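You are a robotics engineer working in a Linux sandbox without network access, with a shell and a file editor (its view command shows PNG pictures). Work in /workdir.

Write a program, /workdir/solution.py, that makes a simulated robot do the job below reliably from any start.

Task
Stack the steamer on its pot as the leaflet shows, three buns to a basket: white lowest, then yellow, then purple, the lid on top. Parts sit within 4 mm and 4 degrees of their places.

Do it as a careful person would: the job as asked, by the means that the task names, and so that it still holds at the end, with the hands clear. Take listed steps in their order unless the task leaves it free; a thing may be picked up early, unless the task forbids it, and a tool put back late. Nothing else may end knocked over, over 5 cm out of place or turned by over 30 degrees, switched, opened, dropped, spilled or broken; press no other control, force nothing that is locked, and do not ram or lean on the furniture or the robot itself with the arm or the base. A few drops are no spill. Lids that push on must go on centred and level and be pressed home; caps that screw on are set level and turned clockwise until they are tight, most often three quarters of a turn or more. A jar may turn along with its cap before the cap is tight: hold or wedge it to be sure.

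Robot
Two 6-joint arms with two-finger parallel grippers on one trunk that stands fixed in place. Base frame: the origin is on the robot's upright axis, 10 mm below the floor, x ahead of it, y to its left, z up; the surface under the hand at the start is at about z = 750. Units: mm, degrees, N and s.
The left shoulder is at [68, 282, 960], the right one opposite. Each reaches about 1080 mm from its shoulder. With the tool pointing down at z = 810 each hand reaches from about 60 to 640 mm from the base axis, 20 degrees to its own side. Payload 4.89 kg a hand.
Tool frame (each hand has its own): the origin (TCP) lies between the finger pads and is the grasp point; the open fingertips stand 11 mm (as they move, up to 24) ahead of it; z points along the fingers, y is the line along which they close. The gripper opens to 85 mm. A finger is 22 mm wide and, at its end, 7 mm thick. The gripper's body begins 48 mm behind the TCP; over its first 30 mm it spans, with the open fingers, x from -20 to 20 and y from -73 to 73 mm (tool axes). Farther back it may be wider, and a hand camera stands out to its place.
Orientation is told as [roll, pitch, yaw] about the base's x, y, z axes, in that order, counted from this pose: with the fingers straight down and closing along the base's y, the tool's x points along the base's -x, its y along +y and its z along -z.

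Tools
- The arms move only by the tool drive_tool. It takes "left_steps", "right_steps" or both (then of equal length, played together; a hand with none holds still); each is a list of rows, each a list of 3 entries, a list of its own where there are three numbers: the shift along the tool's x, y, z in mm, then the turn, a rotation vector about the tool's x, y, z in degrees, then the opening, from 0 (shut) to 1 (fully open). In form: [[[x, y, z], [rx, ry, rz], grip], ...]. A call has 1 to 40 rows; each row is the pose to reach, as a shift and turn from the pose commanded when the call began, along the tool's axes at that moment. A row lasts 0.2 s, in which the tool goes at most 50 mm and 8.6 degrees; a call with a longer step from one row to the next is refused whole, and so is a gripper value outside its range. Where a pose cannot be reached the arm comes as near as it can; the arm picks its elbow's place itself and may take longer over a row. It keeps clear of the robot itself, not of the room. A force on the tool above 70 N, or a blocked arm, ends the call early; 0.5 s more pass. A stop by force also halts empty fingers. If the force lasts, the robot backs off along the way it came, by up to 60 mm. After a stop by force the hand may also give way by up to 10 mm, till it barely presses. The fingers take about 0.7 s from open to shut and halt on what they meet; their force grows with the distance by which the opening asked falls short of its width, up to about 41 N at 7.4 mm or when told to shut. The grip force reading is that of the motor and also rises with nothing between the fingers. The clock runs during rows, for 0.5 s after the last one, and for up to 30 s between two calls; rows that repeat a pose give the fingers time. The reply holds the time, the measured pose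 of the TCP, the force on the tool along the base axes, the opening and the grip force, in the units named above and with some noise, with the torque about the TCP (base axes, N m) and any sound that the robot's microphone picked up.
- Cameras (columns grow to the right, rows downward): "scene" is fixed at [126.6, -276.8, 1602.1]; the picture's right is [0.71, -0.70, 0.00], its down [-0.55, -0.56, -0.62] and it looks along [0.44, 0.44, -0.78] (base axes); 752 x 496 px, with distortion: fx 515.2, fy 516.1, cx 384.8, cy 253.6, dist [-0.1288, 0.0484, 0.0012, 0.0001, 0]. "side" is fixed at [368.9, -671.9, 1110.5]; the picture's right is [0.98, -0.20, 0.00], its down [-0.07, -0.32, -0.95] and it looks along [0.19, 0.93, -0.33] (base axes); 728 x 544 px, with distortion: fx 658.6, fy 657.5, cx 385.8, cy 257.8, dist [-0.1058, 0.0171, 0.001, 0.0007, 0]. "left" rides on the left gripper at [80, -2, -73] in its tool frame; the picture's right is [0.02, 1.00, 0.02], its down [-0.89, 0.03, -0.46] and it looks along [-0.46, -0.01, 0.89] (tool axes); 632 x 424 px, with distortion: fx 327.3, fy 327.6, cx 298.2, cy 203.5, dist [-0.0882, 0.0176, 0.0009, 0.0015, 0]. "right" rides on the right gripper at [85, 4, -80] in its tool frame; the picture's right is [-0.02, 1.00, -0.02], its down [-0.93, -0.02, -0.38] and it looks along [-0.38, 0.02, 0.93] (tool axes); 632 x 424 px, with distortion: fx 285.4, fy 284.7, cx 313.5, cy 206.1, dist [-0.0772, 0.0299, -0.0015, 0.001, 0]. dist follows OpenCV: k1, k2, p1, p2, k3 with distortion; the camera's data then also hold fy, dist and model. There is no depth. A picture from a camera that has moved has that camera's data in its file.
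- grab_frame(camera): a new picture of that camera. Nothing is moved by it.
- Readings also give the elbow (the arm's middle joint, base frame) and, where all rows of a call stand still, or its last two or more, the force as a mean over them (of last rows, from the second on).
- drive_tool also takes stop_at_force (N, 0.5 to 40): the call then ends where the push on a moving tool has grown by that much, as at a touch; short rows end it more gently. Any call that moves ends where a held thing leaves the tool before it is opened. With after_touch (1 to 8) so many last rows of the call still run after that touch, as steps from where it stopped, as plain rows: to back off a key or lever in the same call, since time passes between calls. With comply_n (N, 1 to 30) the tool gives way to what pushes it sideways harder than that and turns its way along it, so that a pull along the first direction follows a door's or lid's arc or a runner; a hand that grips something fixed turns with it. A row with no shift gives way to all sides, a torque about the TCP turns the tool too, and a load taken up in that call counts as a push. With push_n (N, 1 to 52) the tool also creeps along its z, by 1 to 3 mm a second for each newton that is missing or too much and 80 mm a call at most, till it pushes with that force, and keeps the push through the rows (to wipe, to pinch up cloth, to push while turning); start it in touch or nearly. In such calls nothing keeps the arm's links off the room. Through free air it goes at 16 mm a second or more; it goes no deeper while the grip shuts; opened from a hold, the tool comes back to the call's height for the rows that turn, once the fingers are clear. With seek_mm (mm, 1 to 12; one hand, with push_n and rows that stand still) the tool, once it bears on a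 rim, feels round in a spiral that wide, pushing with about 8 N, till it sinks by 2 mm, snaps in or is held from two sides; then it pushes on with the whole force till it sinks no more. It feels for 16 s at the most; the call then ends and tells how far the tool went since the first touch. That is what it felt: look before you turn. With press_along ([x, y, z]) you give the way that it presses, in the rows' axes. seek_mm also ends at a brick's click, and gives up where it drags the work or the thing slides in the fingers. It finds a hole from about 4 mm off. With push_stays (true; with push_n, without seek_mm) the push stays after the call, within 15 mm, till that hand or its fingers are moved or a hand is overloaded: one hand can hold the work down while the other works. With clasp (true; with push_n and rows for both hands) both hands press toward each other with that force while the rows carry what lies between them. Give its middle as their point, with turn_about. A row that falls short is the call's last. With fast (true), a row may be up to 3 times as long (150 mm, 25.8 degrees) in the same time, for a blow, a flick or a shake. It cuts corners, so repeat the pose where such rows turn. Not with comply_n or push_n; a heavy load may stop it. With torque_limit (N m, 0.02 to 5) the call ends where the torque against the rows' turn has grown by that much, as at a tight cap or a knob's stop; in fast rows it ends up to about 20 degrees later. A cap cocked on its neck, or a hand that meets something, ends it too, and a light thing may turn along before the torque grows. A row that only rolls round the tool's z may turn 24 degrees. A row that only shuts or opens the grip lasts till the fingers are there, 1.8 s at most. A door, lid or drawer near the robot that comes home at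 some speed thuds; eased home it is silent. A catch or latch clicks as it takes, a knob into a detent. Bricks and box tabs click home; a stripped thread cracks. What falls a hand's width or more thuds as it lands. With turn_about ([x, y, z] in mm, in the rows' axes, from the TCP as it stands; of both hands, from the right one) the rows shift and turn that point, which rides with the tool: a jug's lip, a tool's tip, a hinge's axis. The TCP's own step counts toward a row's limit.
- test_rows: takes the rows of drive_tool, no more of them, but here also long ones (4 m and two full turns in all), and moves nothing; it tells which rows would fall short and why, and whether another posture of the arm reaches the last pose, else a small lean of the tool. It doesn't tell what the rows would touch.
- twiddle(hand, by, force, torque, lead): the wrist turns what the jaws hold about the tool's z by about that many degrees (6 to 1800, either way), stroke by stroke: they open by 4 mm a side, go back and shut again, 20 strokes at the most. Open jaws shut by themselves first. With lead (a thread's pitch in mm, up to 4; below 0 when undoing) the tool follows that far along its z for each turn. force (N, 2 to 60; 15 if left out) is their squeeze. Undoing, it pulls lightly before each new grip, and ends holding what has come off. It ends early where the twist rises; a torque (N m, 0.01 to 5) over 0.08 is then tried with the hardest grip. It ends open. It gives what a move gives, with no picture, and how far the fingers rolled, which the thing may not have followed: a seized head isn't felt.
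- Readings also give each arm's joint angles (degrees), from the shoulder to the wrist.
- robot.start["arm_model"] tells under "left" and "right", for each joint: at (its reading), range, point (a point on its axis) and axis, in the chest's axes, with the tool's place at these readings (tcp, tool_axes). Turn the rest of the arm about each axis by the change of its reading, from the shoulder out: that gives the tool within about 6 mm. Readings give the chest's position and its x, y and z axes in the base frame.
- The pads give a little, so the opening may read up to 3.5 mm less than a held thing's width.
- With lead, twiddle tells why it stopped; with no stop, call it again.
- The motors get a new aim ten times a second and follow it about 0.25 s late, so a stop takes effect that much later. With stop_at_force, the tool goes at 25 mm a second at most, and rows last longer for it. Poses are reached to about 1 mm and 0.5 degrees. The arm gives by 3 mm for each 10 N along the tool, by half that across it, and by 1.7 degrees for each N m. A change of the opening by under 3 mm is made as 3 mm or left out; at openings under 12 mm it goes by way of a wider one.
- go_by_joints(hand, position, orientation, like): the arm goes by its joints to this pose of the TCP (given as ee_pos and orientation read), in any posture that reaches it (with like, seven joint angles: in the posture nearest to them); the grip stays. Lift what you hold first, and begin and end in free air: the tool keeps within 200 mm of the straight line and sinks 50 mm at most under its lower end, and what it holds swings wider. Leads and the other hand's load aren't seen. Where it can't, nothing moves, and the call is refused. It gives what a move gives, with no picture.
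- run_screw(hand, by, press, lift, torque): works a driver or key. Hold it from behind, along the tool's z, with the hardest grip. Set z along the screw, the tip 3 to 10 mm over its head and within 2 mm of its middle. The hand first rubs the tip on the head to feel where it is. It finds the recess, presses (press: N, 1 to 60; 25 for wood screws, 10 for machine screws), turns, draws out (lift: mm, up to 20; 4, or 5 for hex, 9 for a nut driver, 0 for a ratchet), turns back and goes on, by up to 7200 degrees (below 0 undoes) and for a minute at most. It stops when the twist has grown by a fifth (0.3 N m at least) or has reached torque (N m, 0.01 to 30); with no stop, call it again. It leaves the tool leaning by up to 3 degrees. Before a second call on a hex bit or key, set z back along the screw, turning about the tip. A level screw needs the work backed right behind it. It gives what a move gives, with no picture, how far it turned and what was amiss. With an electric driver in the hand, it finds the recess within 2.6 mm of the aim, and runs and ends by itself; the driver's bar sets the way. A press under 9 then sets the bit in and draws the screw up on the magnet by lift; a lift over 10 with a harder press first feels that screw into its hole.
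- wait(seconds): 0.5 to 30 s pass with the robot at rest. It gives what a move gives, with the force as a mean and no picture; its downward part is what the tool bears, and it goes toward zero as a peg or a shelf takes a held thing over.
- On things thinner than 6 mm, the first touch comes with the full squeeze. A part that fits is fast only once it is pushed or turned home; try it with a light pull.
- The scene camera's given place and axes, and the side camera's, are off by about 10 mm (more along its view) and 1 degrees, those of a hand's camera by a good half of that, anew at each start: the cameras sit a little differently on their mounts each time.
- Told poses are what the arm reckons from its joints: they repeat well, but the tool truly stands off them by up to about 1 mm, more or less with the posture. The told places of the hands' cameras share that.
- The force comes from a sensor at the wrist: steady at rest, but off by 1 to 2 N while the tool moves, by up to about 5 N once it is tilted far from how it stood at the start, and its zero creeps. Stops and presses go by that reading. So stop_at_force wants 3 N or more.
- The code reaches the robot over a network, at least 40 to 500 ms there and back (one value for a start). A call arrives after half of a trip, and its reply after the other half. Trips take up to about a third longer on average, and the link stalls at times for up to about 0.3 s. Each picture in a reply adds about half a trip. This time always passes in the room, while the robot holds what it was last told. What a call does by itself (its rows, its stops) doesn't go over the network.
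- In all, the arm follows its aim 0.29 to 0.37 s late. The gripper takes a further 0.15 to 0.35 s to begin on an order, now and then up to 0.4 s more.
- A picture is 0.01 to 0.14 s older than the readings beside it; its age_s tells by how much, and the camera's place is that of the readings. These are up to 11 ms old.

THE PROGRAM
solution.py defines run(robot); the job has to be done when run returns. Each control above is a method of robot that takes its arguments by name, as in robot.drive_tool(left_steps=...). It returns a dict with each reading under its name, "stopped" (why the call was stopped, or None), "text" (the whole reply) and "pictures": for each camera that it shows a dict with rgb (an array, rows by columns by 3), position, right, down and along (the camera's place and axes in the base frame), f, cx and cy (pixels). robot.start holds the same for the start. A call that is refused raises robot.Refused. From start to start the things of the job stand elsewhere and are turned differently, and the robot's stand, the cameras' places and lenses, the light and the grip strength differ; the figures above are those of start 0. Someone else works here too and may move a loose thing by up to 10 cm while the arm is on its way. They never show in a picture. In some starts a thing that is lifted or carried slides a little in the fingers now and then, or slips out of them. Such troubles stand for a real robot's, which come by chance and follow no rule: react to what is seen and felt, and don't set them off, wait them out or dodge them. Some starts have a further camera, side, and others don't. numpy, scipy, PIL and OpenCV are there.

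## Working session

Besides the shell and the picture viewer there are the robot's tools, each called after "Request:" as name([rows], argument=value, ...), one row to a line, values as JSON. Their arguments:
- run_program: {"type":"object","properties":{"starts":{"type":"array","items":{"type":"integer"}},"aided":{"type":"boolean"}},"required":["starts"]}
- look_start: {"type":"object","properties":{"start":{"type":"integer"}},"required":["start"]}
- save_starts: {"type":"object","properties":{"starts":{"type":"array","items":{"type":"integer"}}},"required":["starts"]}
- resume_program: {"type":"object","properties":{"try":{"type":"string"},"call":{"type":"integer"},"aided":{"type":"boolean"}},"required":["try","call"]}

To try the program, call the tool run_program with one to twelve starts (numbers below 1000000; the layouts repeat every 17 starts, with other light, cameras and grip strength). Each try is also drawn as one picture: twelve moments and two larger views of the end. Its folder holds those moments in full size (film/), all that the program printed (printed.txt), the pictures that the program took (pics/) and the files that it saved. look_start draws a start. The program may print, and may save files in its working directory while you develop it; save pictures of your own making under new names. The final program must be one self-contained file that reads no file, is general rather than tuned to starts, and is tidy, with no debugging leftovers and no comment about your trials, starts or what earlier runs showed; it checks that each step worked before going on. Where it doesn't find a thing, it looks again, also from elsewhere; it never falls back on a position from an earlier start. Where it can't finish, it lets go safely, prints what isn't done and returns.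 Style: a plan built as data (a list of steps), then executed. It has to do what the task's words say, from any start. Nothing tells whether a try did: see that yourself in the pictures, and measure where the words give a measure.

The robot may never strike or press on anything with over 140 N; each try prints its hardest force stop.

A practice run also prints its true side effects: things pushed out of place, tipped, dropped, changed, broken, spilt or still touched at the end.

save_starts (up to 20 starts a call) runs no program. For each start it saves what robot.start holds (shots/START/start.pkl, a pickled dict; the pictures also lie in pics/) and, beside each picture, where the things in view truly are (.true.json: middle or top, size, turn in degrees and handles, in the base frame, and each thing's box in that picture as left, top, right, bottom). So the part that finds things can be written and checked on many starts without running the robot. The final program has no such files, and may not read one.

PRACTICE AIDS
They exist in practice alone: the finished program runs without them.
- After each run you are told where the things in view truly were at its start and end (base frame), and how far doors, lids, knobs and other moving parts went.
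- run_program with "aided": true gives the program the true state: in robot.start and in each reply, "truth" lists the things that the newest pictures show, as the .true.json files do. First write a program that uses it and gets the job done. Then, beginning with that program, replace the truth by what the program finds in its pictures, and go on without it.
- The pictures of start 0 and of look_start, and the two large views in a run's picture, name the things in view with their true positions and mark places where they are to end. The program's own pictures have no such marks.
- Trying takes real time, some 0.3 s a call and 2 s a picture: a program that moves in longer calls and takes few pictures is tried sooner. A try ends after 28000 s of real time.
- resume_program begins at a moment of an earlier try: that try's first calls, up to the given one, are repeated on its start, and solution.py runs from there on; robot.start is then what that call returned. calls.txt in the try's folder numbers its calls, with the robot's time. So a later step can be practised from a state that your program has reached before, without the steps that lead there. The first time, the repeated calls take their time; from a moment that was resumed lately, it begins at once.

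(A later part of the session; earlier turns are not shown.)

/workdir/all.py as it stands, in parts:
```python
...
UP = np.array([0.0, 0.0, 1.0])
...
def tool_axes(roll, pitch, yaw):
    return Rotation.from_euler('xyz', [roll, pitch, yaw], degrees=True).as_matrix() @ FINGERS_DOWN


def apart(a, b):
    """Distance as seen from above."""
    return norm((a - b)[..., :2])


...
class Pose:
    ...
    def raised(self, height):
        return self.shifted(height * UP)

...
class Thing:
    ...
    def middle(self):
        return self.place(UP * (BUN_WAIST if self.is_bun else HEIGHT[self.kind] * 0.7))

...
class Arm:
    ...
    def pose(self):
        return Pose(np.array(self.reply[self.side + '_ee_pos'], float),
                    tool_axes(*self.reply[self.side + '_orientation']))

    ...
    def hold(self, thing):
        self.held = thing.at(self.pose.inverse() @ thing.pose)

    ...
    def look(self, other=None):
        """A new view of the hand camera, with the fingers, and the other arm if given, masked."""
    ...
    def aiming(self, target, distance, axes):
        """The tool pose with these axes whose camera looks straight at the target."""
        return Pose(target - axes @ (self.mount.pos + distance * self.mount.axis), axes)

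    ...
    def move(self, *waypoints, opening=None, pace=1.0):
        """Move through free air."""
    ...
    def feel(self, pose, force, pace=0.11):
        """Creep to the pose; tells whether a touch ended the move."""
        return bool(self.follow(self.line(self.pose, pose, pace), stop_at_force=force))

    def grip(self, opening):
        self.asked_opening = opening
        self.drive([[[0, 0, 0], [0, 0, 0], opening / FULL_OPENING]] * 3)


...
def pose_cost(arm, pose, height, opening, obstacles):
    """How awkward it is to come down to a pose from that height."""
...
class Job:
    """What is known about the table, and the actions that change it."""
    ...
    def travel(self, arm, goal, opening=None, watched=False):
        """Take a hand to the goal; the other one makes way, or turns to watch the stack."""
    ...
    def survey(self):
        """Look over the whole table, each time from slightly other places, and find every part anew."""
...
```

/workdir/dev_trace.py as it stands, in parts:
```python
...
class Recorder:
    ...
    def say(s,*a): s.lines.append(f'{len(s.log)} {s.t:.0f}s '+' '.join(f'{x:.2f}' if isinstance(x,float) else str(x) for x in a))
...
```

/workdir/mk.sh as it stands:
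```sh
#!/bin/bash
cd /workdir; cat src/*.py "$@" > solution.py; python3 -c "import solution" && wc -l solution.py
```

```bash
cd /workdir && cat > dev_exp.py <<'E'

def _run(rec):
    j=Job(rec); L,R=j.arms['left'],j.arms['right']; say=rec.say
    P=lambda x,y,z,p=0,yaw=0:Pose(np.array([x,y,z],float),tool_axes(0,p,yaw))
    j.survey(); j.travel(L,P(600,450,1060))
    low=j.pot.scale<.97
    tilts=(55,62,69,76,83,90,97) if low else (66,73,80,87,94,100,100)
    x0,y0=(480,190) if low else (500,160)
    for k,tilt in enumerate(tilts):
        ob=j.obstacles; opts=[]
        for b in j.loose:
            if b.is_bun:
                for yaw in range(-90,91,15):
                    ax=tool_axes(0,-32,yaw); p=Pose(b.middle+2*UP-15*ax[:,2],ax); opts.append((pose_cost(R,p,900,54.,ob)+b.middle[0]*.3,b,p))
        c,b,p=min(opts,key=lambda o:o[0]); j.travel(R,p.raised(75),54); R.feel(p,6); R.grip(0); R.hold(b); j.loose.remove(b); R.move(p.raised(90),pace=.5)
        ax=tool_axes(0,tilt-32,-60); q=Pose(np.array([x0,y0-62*k,j.table+21])-15*ax[:,2],ax)
        j.travel(R,q.raised(70)); R.move(q.raised(12),pace=.4); R.feel(q.raised(-5),4,.04); R.grip(R.opening+8); R.held=None; R.grip(R.opening+4); R.move(R.pose.raised(100),pace=.4); R.look()
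        say('tilt',tilt,[(t['centre'],t['tilt']) for t in rec.truth if 'frozen' in t['name'] and apart(np.array(t['centre']),q.pos)<55])
    j.travel(R,P(560,-20,1050,20),85); R.look()
    B=[t for t in rec.truth if 'frozen' in t['name']]; say([(t['name'][7:10],t['centre'],t['tilt']) for t in B])
    for t in sorted(B,key=lambda t:-t['tilt'])[:6]:
        for rpy in ((0,25,0),(0,-20,-80),(0,-20,0),(0,-20,80),(0,60,0)):
            p=R.aiming(np.array(t['centre'],float),200,tool_axes(*rpy))
            if rpy[1]==60: p=R.aiming(np.array(t['centre'],float),230,tool_axes(0,55,0))
            j.travel(R,p,85); R.look()
E
./mk.sh dev_trace.py dev_exp.py
```

```text
1421 solution.py
```

Request:
run_program(starts=[11,14], aided=true)

```text
start 11: the program ran to its end; ended at 417 s after 189 calls; force stops 0; side effects: none; picture: runs/013_start11/film.png
truly, at the start (base frame, mm): steamer pot middle [611.0, 294.0, 767.0], turned -96.0 degrees; bamboo steamer basket middle [550.0, 458.0, 767.0], turned 118.0 degrees; frozen white bun middle [516.0, 81.0, 746.0], turned -137.0 degrees; frozen white bun middle [741.0, -49.0, 755.0], turned -75.0 degrees; frozen white bun middle [790.0, 45.0, 755.0], turned -4.0 degrees; bamboo steamer basket middle [450.0, 660.0, 766.0], turned 105.0 degrees; frozen yellow bun middle [663.0, -7.0, 755.0], turned 167.0 degrees; frozen yellow bun middle [664.0, 171.0, 755.0], turned -157.0 degrees; frozen yellow bun middle [596.0, -11.0, 755.0], turned 51.0 degrees; bamboo steamer basket middle [712.0, 479.0, 767.0], turned 136.0 degrees; frozen purple bun middle [578.0, -67.0, 755.0], turned 28.0 degrees; frozen purple bun middle [701.0, 127.0, 755.0], turned 168.0 degrees; frozen purple bun middle [761.0, 106.0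, 755.0], turned 128.0 degrees; bamboo steamer lid middle [727.0, 662.0, 765.0], turned -104.0 degrees; green basket board middle [630.0, 578.0, 735.0], turned -87.0 degrees; tea towel middle [759.0, -179.0, 756.0], its own corners [[724.0, -107.0, 732.0], [690.0, -185.0, 743.0], [819.0, -229.0, 754.0], [766.0, -233.0, 800.0]], 15% lying open
truly, at the end (base frame, mm): steamer pot middle [611.0, 294.0, 767.0], turned -96.0 degrees; bamboo steamer basket middle [550.0, 458.0, 767.0], turned 118.0 degrees; frozen white bun middle [473.0, 209.0, 746.0], turned 132.0 degrees; frozen white bun middle [480.0, -182.0, 749.0], turned 170.0 degrees; frozen white bun middle [790.0, 44.0, 755.0], turned -4.0 degrees; bamboo steamer basket middle [450.0, 660.0, 766.0], turned 105.0 degrees; frozen yellow bun middle [496.0, -16.0, 746.0], turned -36.0 degrees; frozen yellow bun middle [489.0, -66.0, 748.0], turned 31.0 degrees; frozen yellow bun middle [507.0, 35.0, 745.0], turned 87.0 degrees; bamboo steamer basket middle [712.0, 479.0, 767.0], turned 136.0 degrees; frozen purple bun middle [518.0, 104.0, 745.0], turned 146.0 degrees; frozen purple bun middle [480.0, -123.0, 749.0], turned 19.0 degrees; frozen purple bun middle [761.0, 106.0, 755.0], turned 128.0 degrees; bamboo steamer lid middle [727.0, 662.0, 765.0], turned -104.0 degrees; tea towel middle [759.0, -179.0, 755.0], its own corners [[724.0, -106.0, 732.0], [690.0, -185.0, 741.0], [820.0, -230.0, 753.0], [767.0, -233.0, 801.0]], 15% lying open; green bun board middle [672.0, 52.0, 736.0], turned -86.0 degrees

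start 14: the program ran to its end; ended at 431 s after 189 calls; force stops 0; side effects: none; picture: runs/013_start14/film.png
truly, at the start (base frame, mm): steamer pot middle [727.0, 154.0, 776.0], turned -83.0 degrees; bamboo steamer basket middle [636.0, 562.0, 775.0], turned 25.0 degrees; frozen white bun middle [733.0, -174.0, 761.0], turned 62.0 degrees; frozen white bun middle [808.0, -70.0, 761.0], turned 92.0 degrees; frozen white bun middle [670.0, -152.0, 761.0], turned -109.0 degrees; bamboo steamer basket middle [894.0, 627.0, 775.0], turned 23.0 degrees; frozen yellow bun middle [669.0, -95.0, 761.0], turned 54.0 degrees; frozen yellow bun middle [734.0, -106.0, 761.0], turned 8.0 degrees; frozen yellow bun middle [869.0, -182.0, 761.0], turned -141.0 degrees; bamboo steamer basket middle [888.0, 356.0, 775.0], turned -25.0 degrees; frozen purple bun middle [745.0, 15.0, 761.0], turned -130.0 degrees; frozen purple bun middle [692.0, -41.0, 761.0], turned -39.0 degrees; frozen purple bun middle [894.0, 37.0, 753.0], turned -126.0 degrees; bamboo steamer lid middle [694.0, 380.0, 773.0], turned -114.0 degrees; green basket board middle [802.0, 458.0, 740.0], turned -94.0 degrees; green bun board middle [759.0, -89.0, 740.0], turned -90.0 degrees
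truly, at the end (base frame, mm): steamer pot middle [727.0, 154.0, 776.0], turned -83.0 degrees; bamboo steamer basket middle [636.0, 562.0, 775.0], turned 25.0 degrees; frozen white bun middle [500.0, -39.0, 755.0], turned 32.0 degrees; frozen white bun middle [501.0, -219.0, 755.0], turned 33.0 degrees; frozen white bun middle [516.0, 142.0, 752.0], turned -73.0 degrees; bamboo steamer basket middle [894.0, 627.0, 775.0], turned 23.0 degrees; frozen yellow bun middle [543.0, 75.0, 752.0], turned 101.0 degrees; frozen yellow bun middle [530.0, -90.0, 753.0], turned 157.0 degrees; frozen yellow bun middle [869.0, -182.0, 761.0], turned -141.0 degrees; bamboo steamer basket middle [888.0, 356.0, 775.0], turned -25.0 degrees; frozen purple bun middle [500.0, -151.0, 756.0], turned -132.0 degrees; frozen purple bun middle [528.0, 18.0, 752.0], turned -173.0 degrees; frozen purple bun middle [894.0, 37.0, 753.0], turned -126.0 degrees; bamboo steamer lid middle [694.0, 380.0, 773.0], turned -114.0 degrees; green bun board middle [759.0, -89.0, 740.0], turned -90.0 degrees; tea towel middle [802.0, -322.0, 761.0], its own corners [[778.0, -245.0, 737.0], [732.0, -318.0, 748.0], [853.0, -381.0, 759.0], [800.0, -376.0, 805.0]], 15% lying open
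```

```bash
cd /workdir; for s in 11 14; do grep -vE 'grip|feel|aside' runs/013_start$s/trace.txt | cut -c1-400; done
```

```text
49 82s survey 731.27 925 [610.1 294.6 731.5] bbblpppwwwyyy 396
61 121s tilt 55 [([473.0, 209.0, 746.0], 0)]
72 150s tilt 62 [([514.0, 100.0, 745.0], 160)]
83 179s tilt 69 [([505.0, 32.0, 745.0], 160)]
94 207s tilt 76 [([490.0, -33.0, 746.0], 151), ([507.0, 35.0, 745.0], 160)]
105 240s tilt 83 [([496.0, -16.0, 746.0], 151), ([489.0, -66.0, 748.0], 115)]
116 270s tilt 90 [([480.0, -123.0, 749.0], 97)]
127 299s tilt 97 [([480.0, -182.0, 749.0], 103)]
129 303s [('whi', [473.0, 209.0, 746.0], 0), ('whi', [480.0, -182.0, 749.0], 103), ('whi', [790.0, 44.0, 755.0], 0), ('yel', [496.0, -16.0, 746.0], 151), ('yel', [489.0, -66.0, 748.0], 115), ('yel', [507.0, 35.0, 745.0], 160), ('pur', [518.0, 104.0, 745.0], 160), ('pur', [480.0, -123.0, 749.0], 97), ('pur', [761.0, 106.0, 755.0], 0)]
49 84s survey 736.44 1028 [726.2 153.2 737.5] bbblpppwwwyyy 349
61 126s tilt 66 [([512.0, 129.0, 752.0], 160)]
72 156s tilt 73 [([516.0, 142.0, 752.0], 160), ([532.0, 62.0, 752.0], 160)]
83 186s tilt 80 [([514.0, -3.0, 752.0], 160)]
94 215s tilt 87 [([500.0, -39.0, 755.0], 115)]
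105 245s tilt 94 [([519.0, -121.0, 753.0], 151)]
116 276s tilt 100 [([500.0, -151.0, 756.0], 97)]
127 307s tilt 100 [([501.0, -219.0, 755.0], 115)]
129 312s [('whi', [500.0, -39.0, 755.0], 115), ('whi', [501.0, -219.0, 755.0], 115), ('whi', [516.0, 142.0, 752.0], 160), ('yel', [543.0, 75.0, 752.0], 160), ('yel', [530.0, -90.0, 753.0], 151), ('yel', [869.0, -182.0, 761.0], 0), ('pur', [500.0, -151.0, 756.0], 97), ('pur', [528.0, 18.0, 752.0], 160), ('pur', [894.0, 37.0, 753.0], 0)]
```

```bash
cd /workdir && ls && wc -l src/*.py && cat mk.sh && cat src/a_head.py src/b_const.py src/c_geom.py src/d_view.py
```

```text
all.py
ba0.py
base0.py
cal0.py
cam0.py
dev_collect.py
dev_exp.py
dev_exp2.py
dev_rec.py
dev_trace.py
dev_two.py
ed.py
lc.py
lib.py
lm.py
mk.sh
mont.py
pics
runs
shots
solution.py
src
start0
t1.py
t10.py
t11.py
t12.py
t13.py
t13b.py
t14.py
t15.py
t2.py
t3.py
t4.py
t5.py
t6.py
t7.py
t8.py
t9.py
truth.py
v
   21 src/a_head.py
   38 src/b_const.py
  118 src/c_geom.py
  133 src/d_view.py
  117 src/e_shapes.py
  170 src/f_fit.py
   84 src/f_know.py
  172 src/g_arm.py
  114 src/h_space.py
  373 src/k_job.py
 1340 total
#!/bin/bash
cd /workdir; cat src/*.py "$@" > solution.py; python3 -c "import solution" && wc -l solution.py
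"""Stack a bamboo steamer on its pot: three baskets with three buns each, then the lid.

The hand cameras are first calibrated on the table top. Every part is then found by fitting
its known shape to pictures, and each step of PLAN is repeated until pictures confirm it.
Lengths are in mm and angles in degrees, in the robot's base frame.
"""
import copy
import functools
import itertools
import math
from collections import Counter
from dataclasses import dataclass, field, replace

import cv2
import numpy as np
from scipy.ndimage import maximum_filter
from scipy.optimize import least_squares
from scipy.spatial import cKDTree
from scipy.spatial.distance import cdist
from scipy.spatial.transform import Rotation


@dataclass(frozen=True)
class Step:
    """Put a part of this kind on this tier; a bun goes to the slot at this angle."""
    kind: str
    tier: int
    slot: float = 0.0

    def __str__(self):
        return f'{self.kind} bun in basket {self.tier}' if self.kind in BUNS else f'{self.kind} on tier {self.tier}'


BUNS = ('white', 'yellow', 'purple')

# As in the leaflet, all slats run along the pot's x axis, square to its handles, and the
# slots' angles are counted from that axis.
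PLAN = [Step('basket', 1), Step('white', 1, 150), Step('white', 1, 270), Step('white', 1, 30),
        Step('basket', 2), Step('yellow', 2, 150), Step('yellow', 2, 270), Step('yellow', 2, 30),
        Step('basket', 3), Step('purple', 3, 150), Step('purple', 3, 270), Step('purple', 3, 30),
        Step('lid', 4)]
COVERS = [step for step in PLAN if step.kind not in BUNS]
ATTEMPTS = 8

FULL_OPENING = 85.0
ROW_SHIFT, ROW_TURN = 45.0, 7.8
ROUGH_TABLE = 745.0
HEADROOM = 380.0  # the hands travel no higher than this over the table

# Views for calibration: roll, pitch and yaw of the tool, its distance, and its aim's offset.
CALIBRATION_VIEWS = [((0, -10, 0), 360, (40, 0)), ((0, 15, 85), 250, (0, -30)), ((22, 25, 20), 300, (-40, -50)),
                     ((0, 28, 0), 230, (-30, 0)), ((-22, 20, -20), 330, (0, 50)), ((0, 15, -85), 370, (-40, 20))]

# Views over the whole table, in rows: x, y, roll and pitch of the tool.
SURVEY_VIEWS = {'right': [[(600, 0, 0, 20), (600, -120, 0, 20), (600, -240, -8, 20)],
                          [(680, -240, 0, -15), (680, -120, 0, -15), (680, 0, 0, -15)]],
                'left': [[(600, 370, 22, 20), (600, 250, 10, 20), (600, 130, 0, 20)],
                         [(760, 130, 0, -15), (760, 250, 8, -10), (760, 370, 20, -5)]]}


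# ---------------------------------------------------------------- geometry

UP = np.array([0.0, 0.0, 1.0])
FINGERS_DOWN = np.diag([-1.0, 1.0, -1.0])


def norm(v):
    return np.linalg.norm(v, axis=-1)


def unit(v):
    return v / np.maximum(norm(v), 1e-9)[..., None]


def wrap(angle, period=360.0):
    return (angle + period / 2) % period - period / 2


def heading(v):
    return math.degrees(math.atan2(v[1], v[0]))


def toward(angle):
    return np.array([math.cos(math.radians(angle)), math.sin(math.radians(angle)), 0.0])


def circle(count):
    return np.array([toward(360 * k / count) for k in range(count)])


def spin(vector):
    return Rotation.from_rotvec(vector, degrees=True).as_matrix()


def spin_vector(matrix):
    return Rotation.from_matrix(matrix).as_rotvec(degrees=True)


def angle_between(a, b):
    return math.degrees(math.atan2(norm(np.cross(a, b)), a @ b))


def swing(a, b):
    """The shortest rotation that takes direction a to direction b."""
    return spin(unit(np.cross(a, b)) * angle_between(a, b))


def tool_axes(roll, pitch, yaw):
    return Rotation.from_euler('xyz', [roll, pitch, yaw], degrees=True).as_matrix() @ FINGERS_DOWN


def apart(a, b):
    """Distance as seen from above."""
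    return norm((a - b)[..., :2])


def tip_length(opening):
    """How far the fingertips stand ahead of the TCP; they swing on an arc."""
    return math.sqrt(57.0 ** 2 - (opening / 2 - 6.0) ** 2) - 32.8


def finger_boxes(opening):
    """The pads and their links, each as x, y and z spans in the tool frame."""
    half, tip = opening / 2, tip_length(opening)
    one_side = [((-11, 11), (half, half + 8), (tip - 20, tip)),
                ((-11, 11), (half, half + 15), (tip - 38, tip - 20)),
                ((-14, 14), (half + 2, half + 30), (tip - 52, tip - 36)),
                ((-20, 20), (half - 14, max(half + 31, 54)), (tip - 78, tip - 50))]
    return [(x, (side * y[0], side * y[1]), z) for side in (1, -1) for x, y, z in one_side]


@functools.lru_cache
def hand_spheres(opening):
    """Rows of x, y, z and radius in the tool frame: the corners of the fingers, then the body."""
    half, tip = opening / 2, tip_length(opening)
    corners = [(11, 0, 0), (11, 7.5, 0), (0, 7.5, 0), (11, 8, 10), (0, 8, 10), (11, 0, 18), (11, 13, 20),
               (0, 13, 20), (11, 19, 30), (11, 0, 37), (13, 24, 38), (0, 24, 38), (13, 28, 44), (19.5, 2, 43),
               (19.5, 13, 43), (13.5, 31, 52), (0, 31, 52)]
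    quarter = [(x, half + y, tip - back, 0) for x, y, back in corners]
    quarter += [(0, half + 12, tip - 75, 20), (0, 45, -80, 22), (0, 0, -100, 42), (18, 0, -135, 45), (0, 0, -190, 45)]
    return np.unique([(i * x, j * y, z, r) for x, y, z, r in quarter for i in (1, -1) for j in (1, -1)], axis=0)


def box_corners(box):
    return np.array(list(itertools.product(*box)), float)


@dataclass(frozen=True, eq=False)
class Pose:
    pos: np.ndarray
    axes: np.ndarray = field(default_factory=lambda: np.eye(3))

    def __matmul__(self, other):
        return Pose(self.place(other.pos), self.axes @ other.axes)

    def inverse(self):
        return Pose(-self.pos @ self.axes, self.axes.T)

    def place(self, points):
        return self.pos + points @ self.axes.T

    def local(self, points):
        return (points - self.pos) @ self.axes

    def shifted(self, shift):
        return Pose(self.pos + shift, self.axes)

    def raised(self, height):
        return self.shifted(height * UP)

    def at_height(self, z):
        return self.raised(z - self.pos[2])

    @property
    def axis(self):
        return self.axes[:, 2]


# ---------------------------------------------------------------- pictures

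class View:
    """One picture, with the camera's lens and place."""

    def __init__(self, picture):
        self.rgb = blur(np.asarray(picture['rgb'], np.float32), 0.7) + 12.0
        self.pos = np.array(picture['position'], float)
        u, _, v = np.linalg.svd(np.array([picture[k] for k in ('right', 'down', 'along')], float).T)
        self.axes = u @ v
        self.focal = np.array([picture['f'], picture.get('fy', picture['f'])])
        self.centre = np.array([picture['cx'], picture['cy']])
        self.dist = np.array(picture.get('dist', np.zeros(5)), float)
        self.log = np.log(self.rgb)
        self.free = np.zeros(self.rgb.shape[:2], np.float32)
        self.free[3:-3, 3:-3] = 1.0

    def corrected(self, error):
        """The same picture, with the camera shifted and turned along its own axes."""
        view = copy.copy(self)
        view.pos = self.pos + self.axes @ error[:3]
        view.axes = self.axes @ spin(error[3:6])
        return view

    def project(self, points):
        local = (points - self.pos) @ self.axes
        depth = np.maximum(local[..., 2], 0.4 * norm(local))
        x, y = local[..., 0] / depth, local[..., 1] / depth
        k1, k2, p1, p2, k3 = self.dist
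        r = x * x + y * y
        gain = 1 + r * (k1 + r * (k2 + r * k3))
        bent = np.stack([x * gain + 2 * p1 * x * y + p2 * (r + 2 * x * x),
                         y * gain + p1 * (r + 2 * y * y) + 2 * p2 * x * y], -1)
        return bent * self.focal + self.centre

    def hide(self, corners, margin=4):
        """Leave out what a convex body with these corners covers."""
        hull = cv2.convexHull(np.round(self.project(corners)).astype(np.int32))
        cv2.fillConvexPoly(self.free, hull, 0.0)
        cv2.polylines(self.free, [hull], True, 0.0, 2 * margin)

    def hide_ball(self, middle, radius):
        if angle_between(middle - self.pos, self.axes[:, 2]) < 65:
            self.hide(middle + radius * circle(12) @ swing(UP, middle - self.pos).T)

    def shows(self, pixels):
        return sample(self.free, pixels) > 0.99


def sample(image, pixels):
    """Interpolate an image at an array of (column, row) places."""
    shape = pixels.shape[:-1]
    grid = pixels.reshape(-1, shape[-1], 2).astype(np.float32)
    values = cv2.remap(image, grid, None, cv2.INTER_LINEAR, borderMode=cv2.BORDER_REPLICATE)
    return values.reshape(shape + image.shape[2:])


def blur(image, sigma):
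    return cv2.GaussianBlur(image, (0, 0), sigma)


def level_grid(centre, half, pitch):
    """Points of a level square; columns run along x and rows along y."""
    steps = np.arange(-round(half / pitch), round(half / pitch) + 1) * pitch
    return centre + np.stack(np.broadcast_arrays(steps[None, :], steps[:, None], 0.0), -1)


def peak_offset(before, at, after):
    """Where the parabola through three neighbouring values has its top."""
    return np.clip(0.5 * (before - after) / np.minimum(before - 2 * at + after, -1e-9), -1, 1)


def table_matches(views, centre, pitch, reach):
    """Pairs of camera rays that meet the same patch of table texture."""
    grid = level_grid(centre, 260, pitch)
    half, maps = int(18 / pitch), []
    for view in views:
        pixels = view.project(grid)
        grey = sample(view.log, pixels).mean(-1)
        detail = blur(grey, 1) - blur(grey, 5)
        whole = cv2.erode(view.shows(pixels).astype(np.uint8), np.ones((2 * half + 1,) * 2))
        maps.append((detail / np.sqrt(blur(detail * detail, 6) + 1e-6), whole))
    wide = half + reach
    spots = list(itertools.product(range(wide, len(grid) - wide, half), repeat=2))
    matches = []
    for i, j in itertools.combinations(range(len(views)), 2):
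        pairs = []
        for r, c in spots:
            if not (maps[i][1][r, c] and maps[j][1][r, c]):
                continue
            score = cv2.matchTemplate(maps[j][0][r - wide:r + wide + 1, c - wide:c + wide + 1],
                                      maps[i][0][r - half:r + half + 1, c - half:c + half + 1],
                                      cv2.TM_CCOEFF_NORMED)
            _, best, _, (u, v) = cv2.minMaxLoc(score)
            if best > 0.7 and 0 < u < 2 * reach and 0 < v < 2 * reach:
                shift = [u - reach + peak_offset(*score[v, u - 1:u + 2]),
                         v - reach + peak_offset(*score[v - 1:v + 2, u]), 0.0]
                pairs.append([grid[r, c], grid[r, c] + pitch * np.array(shift)])
        if pairs:
            ends = np.array(pairs).transpose(1, 0, 2)
            matches.append([(k, (end - views[k].pos) @ views[k].axes) for k, end in zip((i, j), ends)])
    return matches


def calibrate(views, centre):
    """A hand camera's mounting error and the table's height, such that all views agree.

    Also returns how many patches of the table agree with the result.
    """
    guess = np.r_[np.zeros(6), centre[2]]
    spread = np.array([6, 6, 6, 0.6, 0.6, 0.6, 30])

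    def misfit(x, matches):
        fixed = [view.corrected(x) for view in views]
        gaps = [0.3 * (x - guess) / spread]
        for pair in matches:
            hits = []
            for k, rays in pair:
                rays = rays @ fixed[k].axes.T
                hits.append(fixed[k].pos + rays * (x[6] - fixed[k].pos[2]) / rays[:, 2:])
            height = sum(fixed[k].pos[2] - x[6] for k, _ in pair)
            gaps.append((hits[0] - hits[1])[:, :2].ravel() * 600 / height)
        return np.concatenate(gaps)

    x = guess
    for pitch, reach, noise in ((2.0, 16, 1.5), (2.0, 5, 0.8), (1.25, 4, 0.4)):
        matches = table_matches([view.corrected(x) for view in views], np.r_[centre[:2], x[6]], pitch, reach)
        for loss in ('soft_l1', 'cauchy'):
            fit = least_squares(misfit, x, loss=loss, f_scale=noise, args=(matches,))
            x = fit.x
    return x[:6], x[6], int((norm(fit.fun[7:].reshape(-1, 2)) < 0.8).sum())
```

```bash
cd /workdir && cat src/e_shapes.py src/f_fit.py src/f_know.py
```

```text
# ---------------------------------------------------------------- shapes
# All parts share one scale, which is measured; the figures are for a basket of radius 80.

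RADIUS = 80.0
WALL_RADIUS = 74.0       # middle of the basket's wall, where it is pinched
MOUTH_RADIUS = 68.6
BASKET_FLOOR = 14.0
HANDLE_HEIGHT = 55.0
SLOT_RADIUS = 36.0       # of the circle on which the buns sit
KNOB_RADIUS, KNOB_HEIGHT = 14.0, 48.0
BUN_RADIUS, BUN_WAIST = 21.3, 12.0
BUN_PROFILE = [(18.2, 0), (20.6, 4), (21.3, 10), (20.6, 16), (18.3, 22), (14.5, 26.7), (9.0, 30.3), (3.0, 32)]
HEIGHT = {'pot': 78.0, 'basket': 60.0, 'lid': 56.0, **dict.fromkeys(BUNS, 32.0)}
SEAT = {'pot': 70.0, 'basket': 52.0}

# Each part as upright rings: inner radius, outer radius, top, and the ring's place along y.
RINGS = {'pot': [(-99, 82.4, 78, 0), (-99, 29, 60, 86), (-99, 29, 60, -86)],
         'basket': [(MOUTH_RADIUS, RADIUS, 60, 0)],
         'lid': [(-99, RADIUS, 22, 0), (-99, 55, 28, 0), (-99, KNOB_RADIUS, 55, 0)],
         **dict.fromkeys(BUNS, [(-99, BUN_RADIUS, 20, 0), (-99, 15, 31, 0)])}

# Weights on the logarithms of red, green and blue that make a surface stand out.
BRIGHT = np.array([0.4, 0.4, 0.2])
GREY = np.array([-0.7, -0.7, 1.4])
BUN_TONE = {'white': np.array([-0.1, -0.3, 1.1]), 'yellow': np.array([0.8, 0.4, -0.9]),
            'purple': np.array([0.1, -1.0, 0.9])}

# Ranges of red to green and of green to blue, as logarithms.
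BAMBOO = ((0.05, 0.5), (0.1, 0.7))
TINT = {'pot': ((-0.25, 0.25), (-0.25, 0.3)), 'basket': BAMBOO, 'lid': BAMBOO,
        'white': ((-0.15, 0.22), (-0.14, 0.28)), 'yellow': ((-0.05, 0.48), (0.6, 3.0)),
        'purple': ((0.12, 0.8), (-1.0, -0.22))}


@dataclass(frozen=True, eq=False)
class Edge:
    """A circular edge. It shows while the line of sight's outward slope is within `slopes`."""
    radius: float
    height: float
    tone: np.ndarray = None  # what is stronger inside it than outside; None for any contrast
    slopes: tuple = (-9.0, 9.0)


EDGES = {'pot': [Edge(82.4, 69.3, GREY, (-1.0, 9.0)), Edge(82.4, 69.3, None, (-1.0, 9.0)), Edge(70.4, 77.0)],
         'basket': [Edge(MOUTH_RADIUS, 59.7, -BRIGHT, (-0.1, 9.0)), Edge(80.0, 51.5, None, (-0.7, 9.0)),
                    Edge(73.2, 57.8, BRIGHT, (0.2, 9.0)), Edge(71.6, 59.6, None, (-9.0, -1.1)),
                    Edge(74.2, 52.0, -BRIGHT, (0.5, 9.0)), Edge(69.0, 45.7, -BRIGHT, (-9.0, -0.1)),
                    Edge(79.9, 0.3, None, (0.2, 9.0))],
         'lid': [Edge(80.0, 21.0, None, (-2.0, 9.0)), Edge(KNOB_RADIUS, 54.0, -BRIGHT, (-9.0, 0.1)),
                 Edge(80.0, 0.0, None, (0.2, 9.0))],
         **{colour: [Edge(BUN_RADIUS, BUN_WAIST, tone)] for colour, tone in BUN_TONE.items()}}


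RIM_POINTS = circle(96)
DISC = np.concatenate([circle(6) * 0.3, circle(12) * 0.65, circle(18)])
BUN_SURFACE = np.concatenate([circle(48) * r + UP * z for r, z in BUN_PROFILE])


@dataclass(eq=False)
class Thing:
    """A part, with its pose at the middle of its underside."""
    kind: str
    pose: Pose
    scale: float
    support: float = 0.0  # share of its visible outline that the last fit found

    @property
    def is_bun(self):
        return self.kind in BUNS

    @property
    def radius(self):
        return self.scale * (BUN_RADIUS if self.is_bun else RADIUS)

    @property
    def middle(self):
        return self.place(UP * (BUN_WAIST if self.is_bun else HEIGHT[self.kind] * 0.7))

    @property
    def top(self):
        return self.place(UP * HEIGHT[self.kind])

    @property
    def tilt(self):
        return angle_between(self.pose.axis, UP)

    def place(self, points):
        return self.pose.place(points * self.scale)

    def at(self, pose):
        return replace(self, pose=pose)

    def turned(self, rotation):
        """The same thing, turned about its middle."""
        return self.at(Pose(self.middle + rotation @ (self.pose.pos - self.middle), rotation @ self.pose.axes))

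    def distances(self, points):
        """How far points are from the thing; below zero inside it."""
        inner, outer, top, offset = np.transpose(RINGS[self.kind])[..., None] * self.scale
        x, y, z = self.pose.local(points).T
        r = np.hypot(x, y - offset)
        beyond = np.array([np.maximum(inner - r, r - outer), z - top])
        return (np.hypot(*np.maximum(beyond, 0)) + np.minimum(beyond.max(0), 0)).min(0)

    def shell(self):
        """Points that span the thing."""
        if self.is_bun:
            return self.place(BUN_SURFACE[::6])
        rings = [(RADIUS, 0), (RADIUS / 2, 0), (RADIUS, RINGS[self.kind][0][2])]
        return self.place(np.concatenate([RIM_POINTS[::4] * r + UP * z for r, z in rings]))

    def adjusted(self, change):
        """Shifted along x, y and z, tipped about x and y, and grown by so many percent."""
        tipped = self.turned(spin([change[3], change[4], 0.0]))
        return replace(tipped, pose=tipped.pose.shifted(change[:3]), scale=self.scale * (1 + change[5] / 100))


# ---------------------------------------------------------------- finding things in pictures

def outline(thing, view):
    """Yields the thing's visible edges: points in its own frame, outward normals in the picture, tone."""
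    if thing.is_bun:
        normals = circle(40)[:, :2]
        outermost = (view.project(thing.place(BUN_SURFACE)) @ normals.T).argmax(0)
        yield BUN_SURFACE[outermost], normals, BUN_TONE[thing.kind]
        return
    eye = thing.pose.local(view.pos) / thing.scale
    for edge in EDGES[thing.kind]:
        radial = RIM_POINTS[::3] if edge.radius < 30 else RIM_POINTS
        points = radial * edge.radius + UP * edge.height
        slope = ((eye - points) * radial).sum(1) / max(eye[2] - edge.height, 1e-3)
        seen = (edge.slopes[0] < slope) & (slope < edge.slopes[1])
        along = view.project(thing.place(points + np.cross(UP, radial))) - view.project(thing.place(points))
        yield points[seen], unit(along[seen, ::-1] * [-1, 1]), edge.tone


def contrast(gradient, tone):
    """Strength of an edge from the colour gradient across it, outward."""
    if tone is not None:
        return -gradient @ tone
    mean = gradient.mean(-1, keepdims=True)
    return np.sqrt(mean[..., 0] ** 2 + 2 * ((gradient - mean) ** 2).sum(-1))


def edge_table(thing, views, width):
    """For each outline point: the edge strength at whole-pixel steps along its normal, and how
    far along it the point moves for each of the six changes that Thing.adjusted takes."""
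    steps = np.arange(-width - 1, width + 2)[None, :, None]
    variants = [thing.adjusted(0.5 * change) for change in np.eye(6)]
    strengths, levers = [np.zeros((0, 2 * width + 1))], [np.zeros((0, 6))]
    for view in views:
        for points, normals, tone in outline(thing, view):
            if not len(points):
                continue
            pixels = view.project(thing.place(points))
            seen = view.shows(pixels)
            line = pixels[:, None] + steps * normals[:, None]
            sideways = normals[:, None, ::-1] * [-1, 1]
            colours = sum(sample(view.rgb, line + k * sideways) for k in (-1.5, 0, 1.5))
            gradient = (colours[:, 2:] - colours[:, :-2]) / cv2.blur(colours, (13, 1))[:, 1:-1]
            strength = contrast(gradient, tone) * view.shows(line[:, 1:-1])
            moves = [((view.project(v.place(points)) - pixels) * normals).sum(1) * 2 for v in variants]
            strengths.append(np.maximum(strength[seen], 0))
            levers.append(np.array(moves).T[seen])
    return np.concatenate(strengths).astype(np.float32), np.concatenate(levers)


def best_change(strengths, levers, spread):
    """The change within about the spread that lays most outline points on edges."""
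    width, rows = strengths.shape[1] // 2, np.arange(len(levers))
    gain = strengths / (strengths + 0.15)
    draws = np.random.default_rng(0).standard_normal((1500, 6)) * (spread > 0)
    mean, shape = np.zeros(6), np.eye(6)
    for count in (1500, 600, 400, 400):
        tries = mean + draws[:count] @ shape.T
        shifts = np.clip(np.rint((tries * spread) @ levers.T), -width, width).astype(int)
        score = gain[rows, shifts + width].mean(1) - 0.003 * (tries ** 2).sum(1)
        elite = tries[np.argsort(-score)[:20]]
        mean, shape = elite[:5].mean(0), np.linalg.cholesky(np.cov(elite.T) + 1e-4 * np.eye(6))
    return elite[0] * spread


def fit(thing, views, shift=6.0, rise=4.0, tip=3.0, growth=0.0):
    """Refine a thing's pose from its edges. The figures tell how uncertain it is beforehand."""
    tip = 0.0 if thing.is_bun else tip
    spread = np.array([shift, shift, rise, tip, tip, growth])
    strengths, levers = edge_table(thing, views, 60)
    if len(levers) < 12:
        return replace(thing, support=0.0)
    total = best_change(strengths, levers, spread)
    stiffness = 1 / np.maximum(spread, 1e-4) ** 2
    for noise in (1.5, 0.8, 0.6):
        strengths, levers = edge_table(thing.adjusted(total), views, 5)
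        if len(levers) < 12:
            return replace(thing, support=0.0)
        coarse = np.maximum(1.0, norm(levers[:, :3]) / 1.5)
        crest = (strengths[:, 1:-1] >= strengths[:, :-2]) & (strengths[:, 1:-1] >= strengths[:, 2:])
        merit = crest * strengths[:, 1:-1] / (1 + (np.arange(-4, 5) / (2 * noise * coarse[:, None])) ** 2)
        rows, at = np.arange(len(levers)), merit.argmax(1) + 1
        height = strengths[rows, at] * (merit.max(1) > 0)
        offsets = at - 5 + peak_offset(strengths[rows, at - 1], strengths[rows, at], strengths[rows, at + 1])
        change = np.zeros(6)
        for _ in range(5):
            misfit = (offsets - levers @ change) / coarse
            weight = height ** 2 / (height ** 2 + 0.08 ** 2) / (1 + (misfit / noise) ** 2) / coarse ** 2
            change = np.linalg.solve((levers.T * weight) @ levers + np.diag(stiffness),
                                     (levers.T * weight) @ offsets - stiffness * total)
        total = total + change
    found = (height > 0.06) & (abs(misfit) < 1.2)
    return replace(thing.adjusted(total), support=found.sum() / (len(found) + 2.0))


def candidates(kind, views, centre, half, scale, count):
    """The places round a centre where the main edges of such a thing, standing there, show best."""
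    pitch, total, weight = 3.0, 0.0, 0.0
    for edge in EDGES[kind][:2]:
        grid = level_grid(centre + UP * edge.height * scale, half, pitch)
        offsets = level_grid(np.zeros(3), edge.radius * scale + 12, pitch)
        ring = np.exp(-0.5 * ((norm(offsets) - edge.radius * scale) / 3.0) ** 2)
        ring, outward = ring / ring.sum(), unit(offsets)
        cos, sin = outward[..., 0], outward[..., 1]
        flow, valid = np.zeros((2,) + grid.shape[:2]), 0.0
        for view in views:
            pixels = view.project(grid)
            seen = view.shows(pixels) * unit(view.pos - grid)[..., 2] ** 3
            dy, dx = np.gradient(blur(sample(view.log, pixels), 0.8), axis=(0, 1))
            if edge.tone is None:
                strength = (dx * dx + dy * dy).sum(-1) + 0.01
                flow += np.array([(dx * dx - dy * dy).sum(-1), 2 * (dx * dy).sum(-1)]) * seen / strength
            else:
                dx, dy = -dx @ edge.tone, -dy @ edge.tone
                flow += np.array([dx, dy]) * seen / (np.hypot(dx, dy) + 0.05)
            valid = valid + seen
        kernels = (cos * cos - sin * sin, 2 * cos * sin) if edge.tone is None else (cos, sin)
        for layer, kernel in zip(flow, kernels):
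            total = total + cv2.filter2D(layer, -1, ring * kernel, borderType=cv2.BORDER_CONSTANT)
        weight = weight + cv2.filter2D(valid, -1, ring, borderType=cv2.BORDER_CONSTANT) + 0.1
    score = total / weight
    rows, columns = np.nonzero((score == maximum_filter(score, 11)) & (score > 0.12))
    best = np.argsort(-score[rows, columns])[:count]
    return [Thing(kind, Pose(np.r_[grid[r, c, :2], centre[2]]), scale) for r, c in zip(rows[best], columns[best])]


def half_turn_peak(scores):
    """Place and height of the peak among scores for each degree of half a turn."""
    at = scores.argmax()
    return at + 2 * peak_offset(scores[at - 2], scores[at], scores[at - 178]), scores[at]


def slats(basket, views):
    """The direction of a basket's slats in its own frame, and the share of its floor's pattern they explain."""
    floor = level_grid(UP * BASKET_FLOOR, 66, 1.0)
    total, weight = 0.0, 0.0
    for view in views:
        eye = basket.pose.local(view.pos) / basket.scale
        mouth = floor + (eye - floor) * (HEIGHT['basket'] - BASKET_FLOOR) / (eye[2] - BASKET_FLOOR)
        pixels = view.project(basket.place(floor))
        seen = view.shows(pixels) & (norm(floor[..., :2]) < 62) & (norm(mouth[..., :2]) < 63)
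        grey = sample(view.log, pixels) @ BRIGHT
        total = total + np.clip(grey - blur(grey, 3.0), -0.15, 0.15) * seen / norm(eye) ** 3
        weight = weight + seen / norm(eye) ** 3
    seen = weight > 0
    pattern, explained = total[seen] / weight[seen], np.zeros(180)
    for angle in range(180):
        stripe = (floor[seen] @ toward(angle + 90) + 70).astype(int)
        explained[angle] = np.sum(np.bincount(stripe, pattern) ** 2 / (np.bincount(stripe) + 10))
    angle, best = half_turn_peak(explained)
    return angle, best / (pattern @ pattern + 0.2)


def handles(pot, views):
    """The direction of a pot's handles in its own frame, and how much darker they are than their ground."""
    ahead, across = circle(360)[:, None], np.roll(circle(360), -90, 0)[:, None]
    legs = [(r, side * 22.0, 0.0, side) for r in (90, 94, 98) for side in (1, -1)]
    r, t, dr, dt = np.array(legs + [(104.0, t, 1.0, 0.0) for t in (-12, 0, 12)]).T[..., None]
    total, weight = 0.0, 4.0
    for view in views:
        pixels = view.project(pot.place(np.array([ahead * (r + k * dr) + across * (t + k * dt) + UP * HANDLE_HEIGHT
                                                  for k in (-7, 0, 7)])))
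        shade, seen = sample(view.log, pixels) @ BRIGHT, view.shows(pixels).all(0)
        total = total + (np.clip((shade[0] + shade[2]) / 2 - shade[1], -0.8, 0.8) * seen).sum(1)
        weight = weight + seen.sum(1)
    darkness = (total[:180] + total[180:]) / (weight[:180] + weight[180:])
    return half_turn_peak(darkness)


def tint(thing, views):
    """Median red to green and green to blue, as logarithms; of a basket, those of its rim."""
    colours = []
    for view in views:
        if thing.kind == 'basket':
            points = thing.place(RIM_POINTS * 71 + UP * HEIGHT['basket'])
        else:
            points = thing.middle + 0.7 * thing.radius * DISC @ swing(UP, view.pos - thing.middle).T
        pixels = view.project(points)
        colours.extend(sample(view.log, pixels)[view.shows(pixels)])
    return np.median(-np.diff(colours), 0) if len(colours) > 5 else np.full(2, np.nan)


def confirmed(thing, views, expected=False):
    """A fitted thing, if it has the outline, colour and marks of its kind; else None.

    A thing that was expected there needs no marks. Where they show, a basket's x axis is laid
    along its slats, and a pot's y axis through its handles.
    """
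    low, high = np.transpose(TINT[thing.kind])
    colour = tint(thing, views)
    if thing.support < 0.66 or not np.all((low < colour) & (colour < high)):
        return None
    if thing.is_bun:
        return thing
    angle, strength = handles(thing, views) if thing.kind == 'pot' else slats(thing, views)
    if strength < 0.22:
        return thing if expected or thing.kind == 'lid' else None
    if thing.kind == 'lid':
        return None
    return thing.turned(spin(wrap(angle - 90 * (thing.kind == 'pot'), 180) * thing.pose.axis))


def distinct(things):
    """Of things that claim the same room, the one that fits best."""
    kept = []
    for thing in sorted(things, key=lambda t: -t.support):
        if all(thing.is_bun != other.is_bun or norm(thing.middle - other.middle) > 30 for other in kept):
            kept.append(thing)
    return kept


def recognise(kind, views, centre, half, scale, growth=0.0):
    """The things of a kind that stand about as high as the centre, within a square round it."""
    count = 3 if kind in ('pot', 'lid') else 8
    fits = [fit(guess, views, tip=0.0 if kind == 'pot' else 3.0, growth=growth)
            for guess in candidates(kind, views, centre, half, scale, count)]
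    return distinct(filter(None, (confirmed(thing, views) for thing in fits)))


def stereo_points(first, second):
    """Points of whatever has texture in both views."""
    focal, baseline = 250.0, norm(second.pos - first.pos)
    right = unit(second.pos - first.pos)
    down = unit(np.cross(first.axes[:, 2] + second.axes[:, 2], right))
    rays = level_grid(UP * focal, 480, 1.0)[270:-270, :-180] @ np.array([right, down, np.cross(right, down)])
    images, usable = [], []
    for view in (first, second):
        pixels = view.project(view.pos + rays)
        grey = sample(view.log, pixels) @ BRIGHT
        detail = (grey - blur(grey, 4)) * view.shows(pixels)
        images.append(np.clip(128 + 600 * detail, 0, 255).astype(np.uint8))
        usable.append(cv2.erode(view.shows(pixels).astype(np.uint8), np.ones((9, 9))) > 0)
    matcher = cv2.StereoBM_create(160, 13)
    matcher.setUniquenessRatio(20)
    matcher.setSpeckleWindowSize(150)
    matcher.setSpeckleRange(16)
    disparity = matcher.compute(*images) / 16.0
    rows, columns = np.nonzero(usable[0] & (disparity > 25))
    good = usable[1][rows, columns - disparity[rows, columns].astype(int)]
    rows, columns = rows[good], columns[good]
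    return first.pos + rays[rows, columns] * baseline / disparity[rows, columns, None]


def solid_cells(clouds, size=15.0):
    """Middles of the cubic cells that at least two of the point clouds fill."""
    filled = []
    for cloud in clouds:
        cells, counts = np.unique(np.round(cloud[::3] / size).astype(int), axis=0, return_counts=True)
        filled.append(cells[counts >= 3])
    cells, counts = np.unique(np.concatenate(filled), axis=0, return_counts=True)
    return cells[counts >= 2] * size
```

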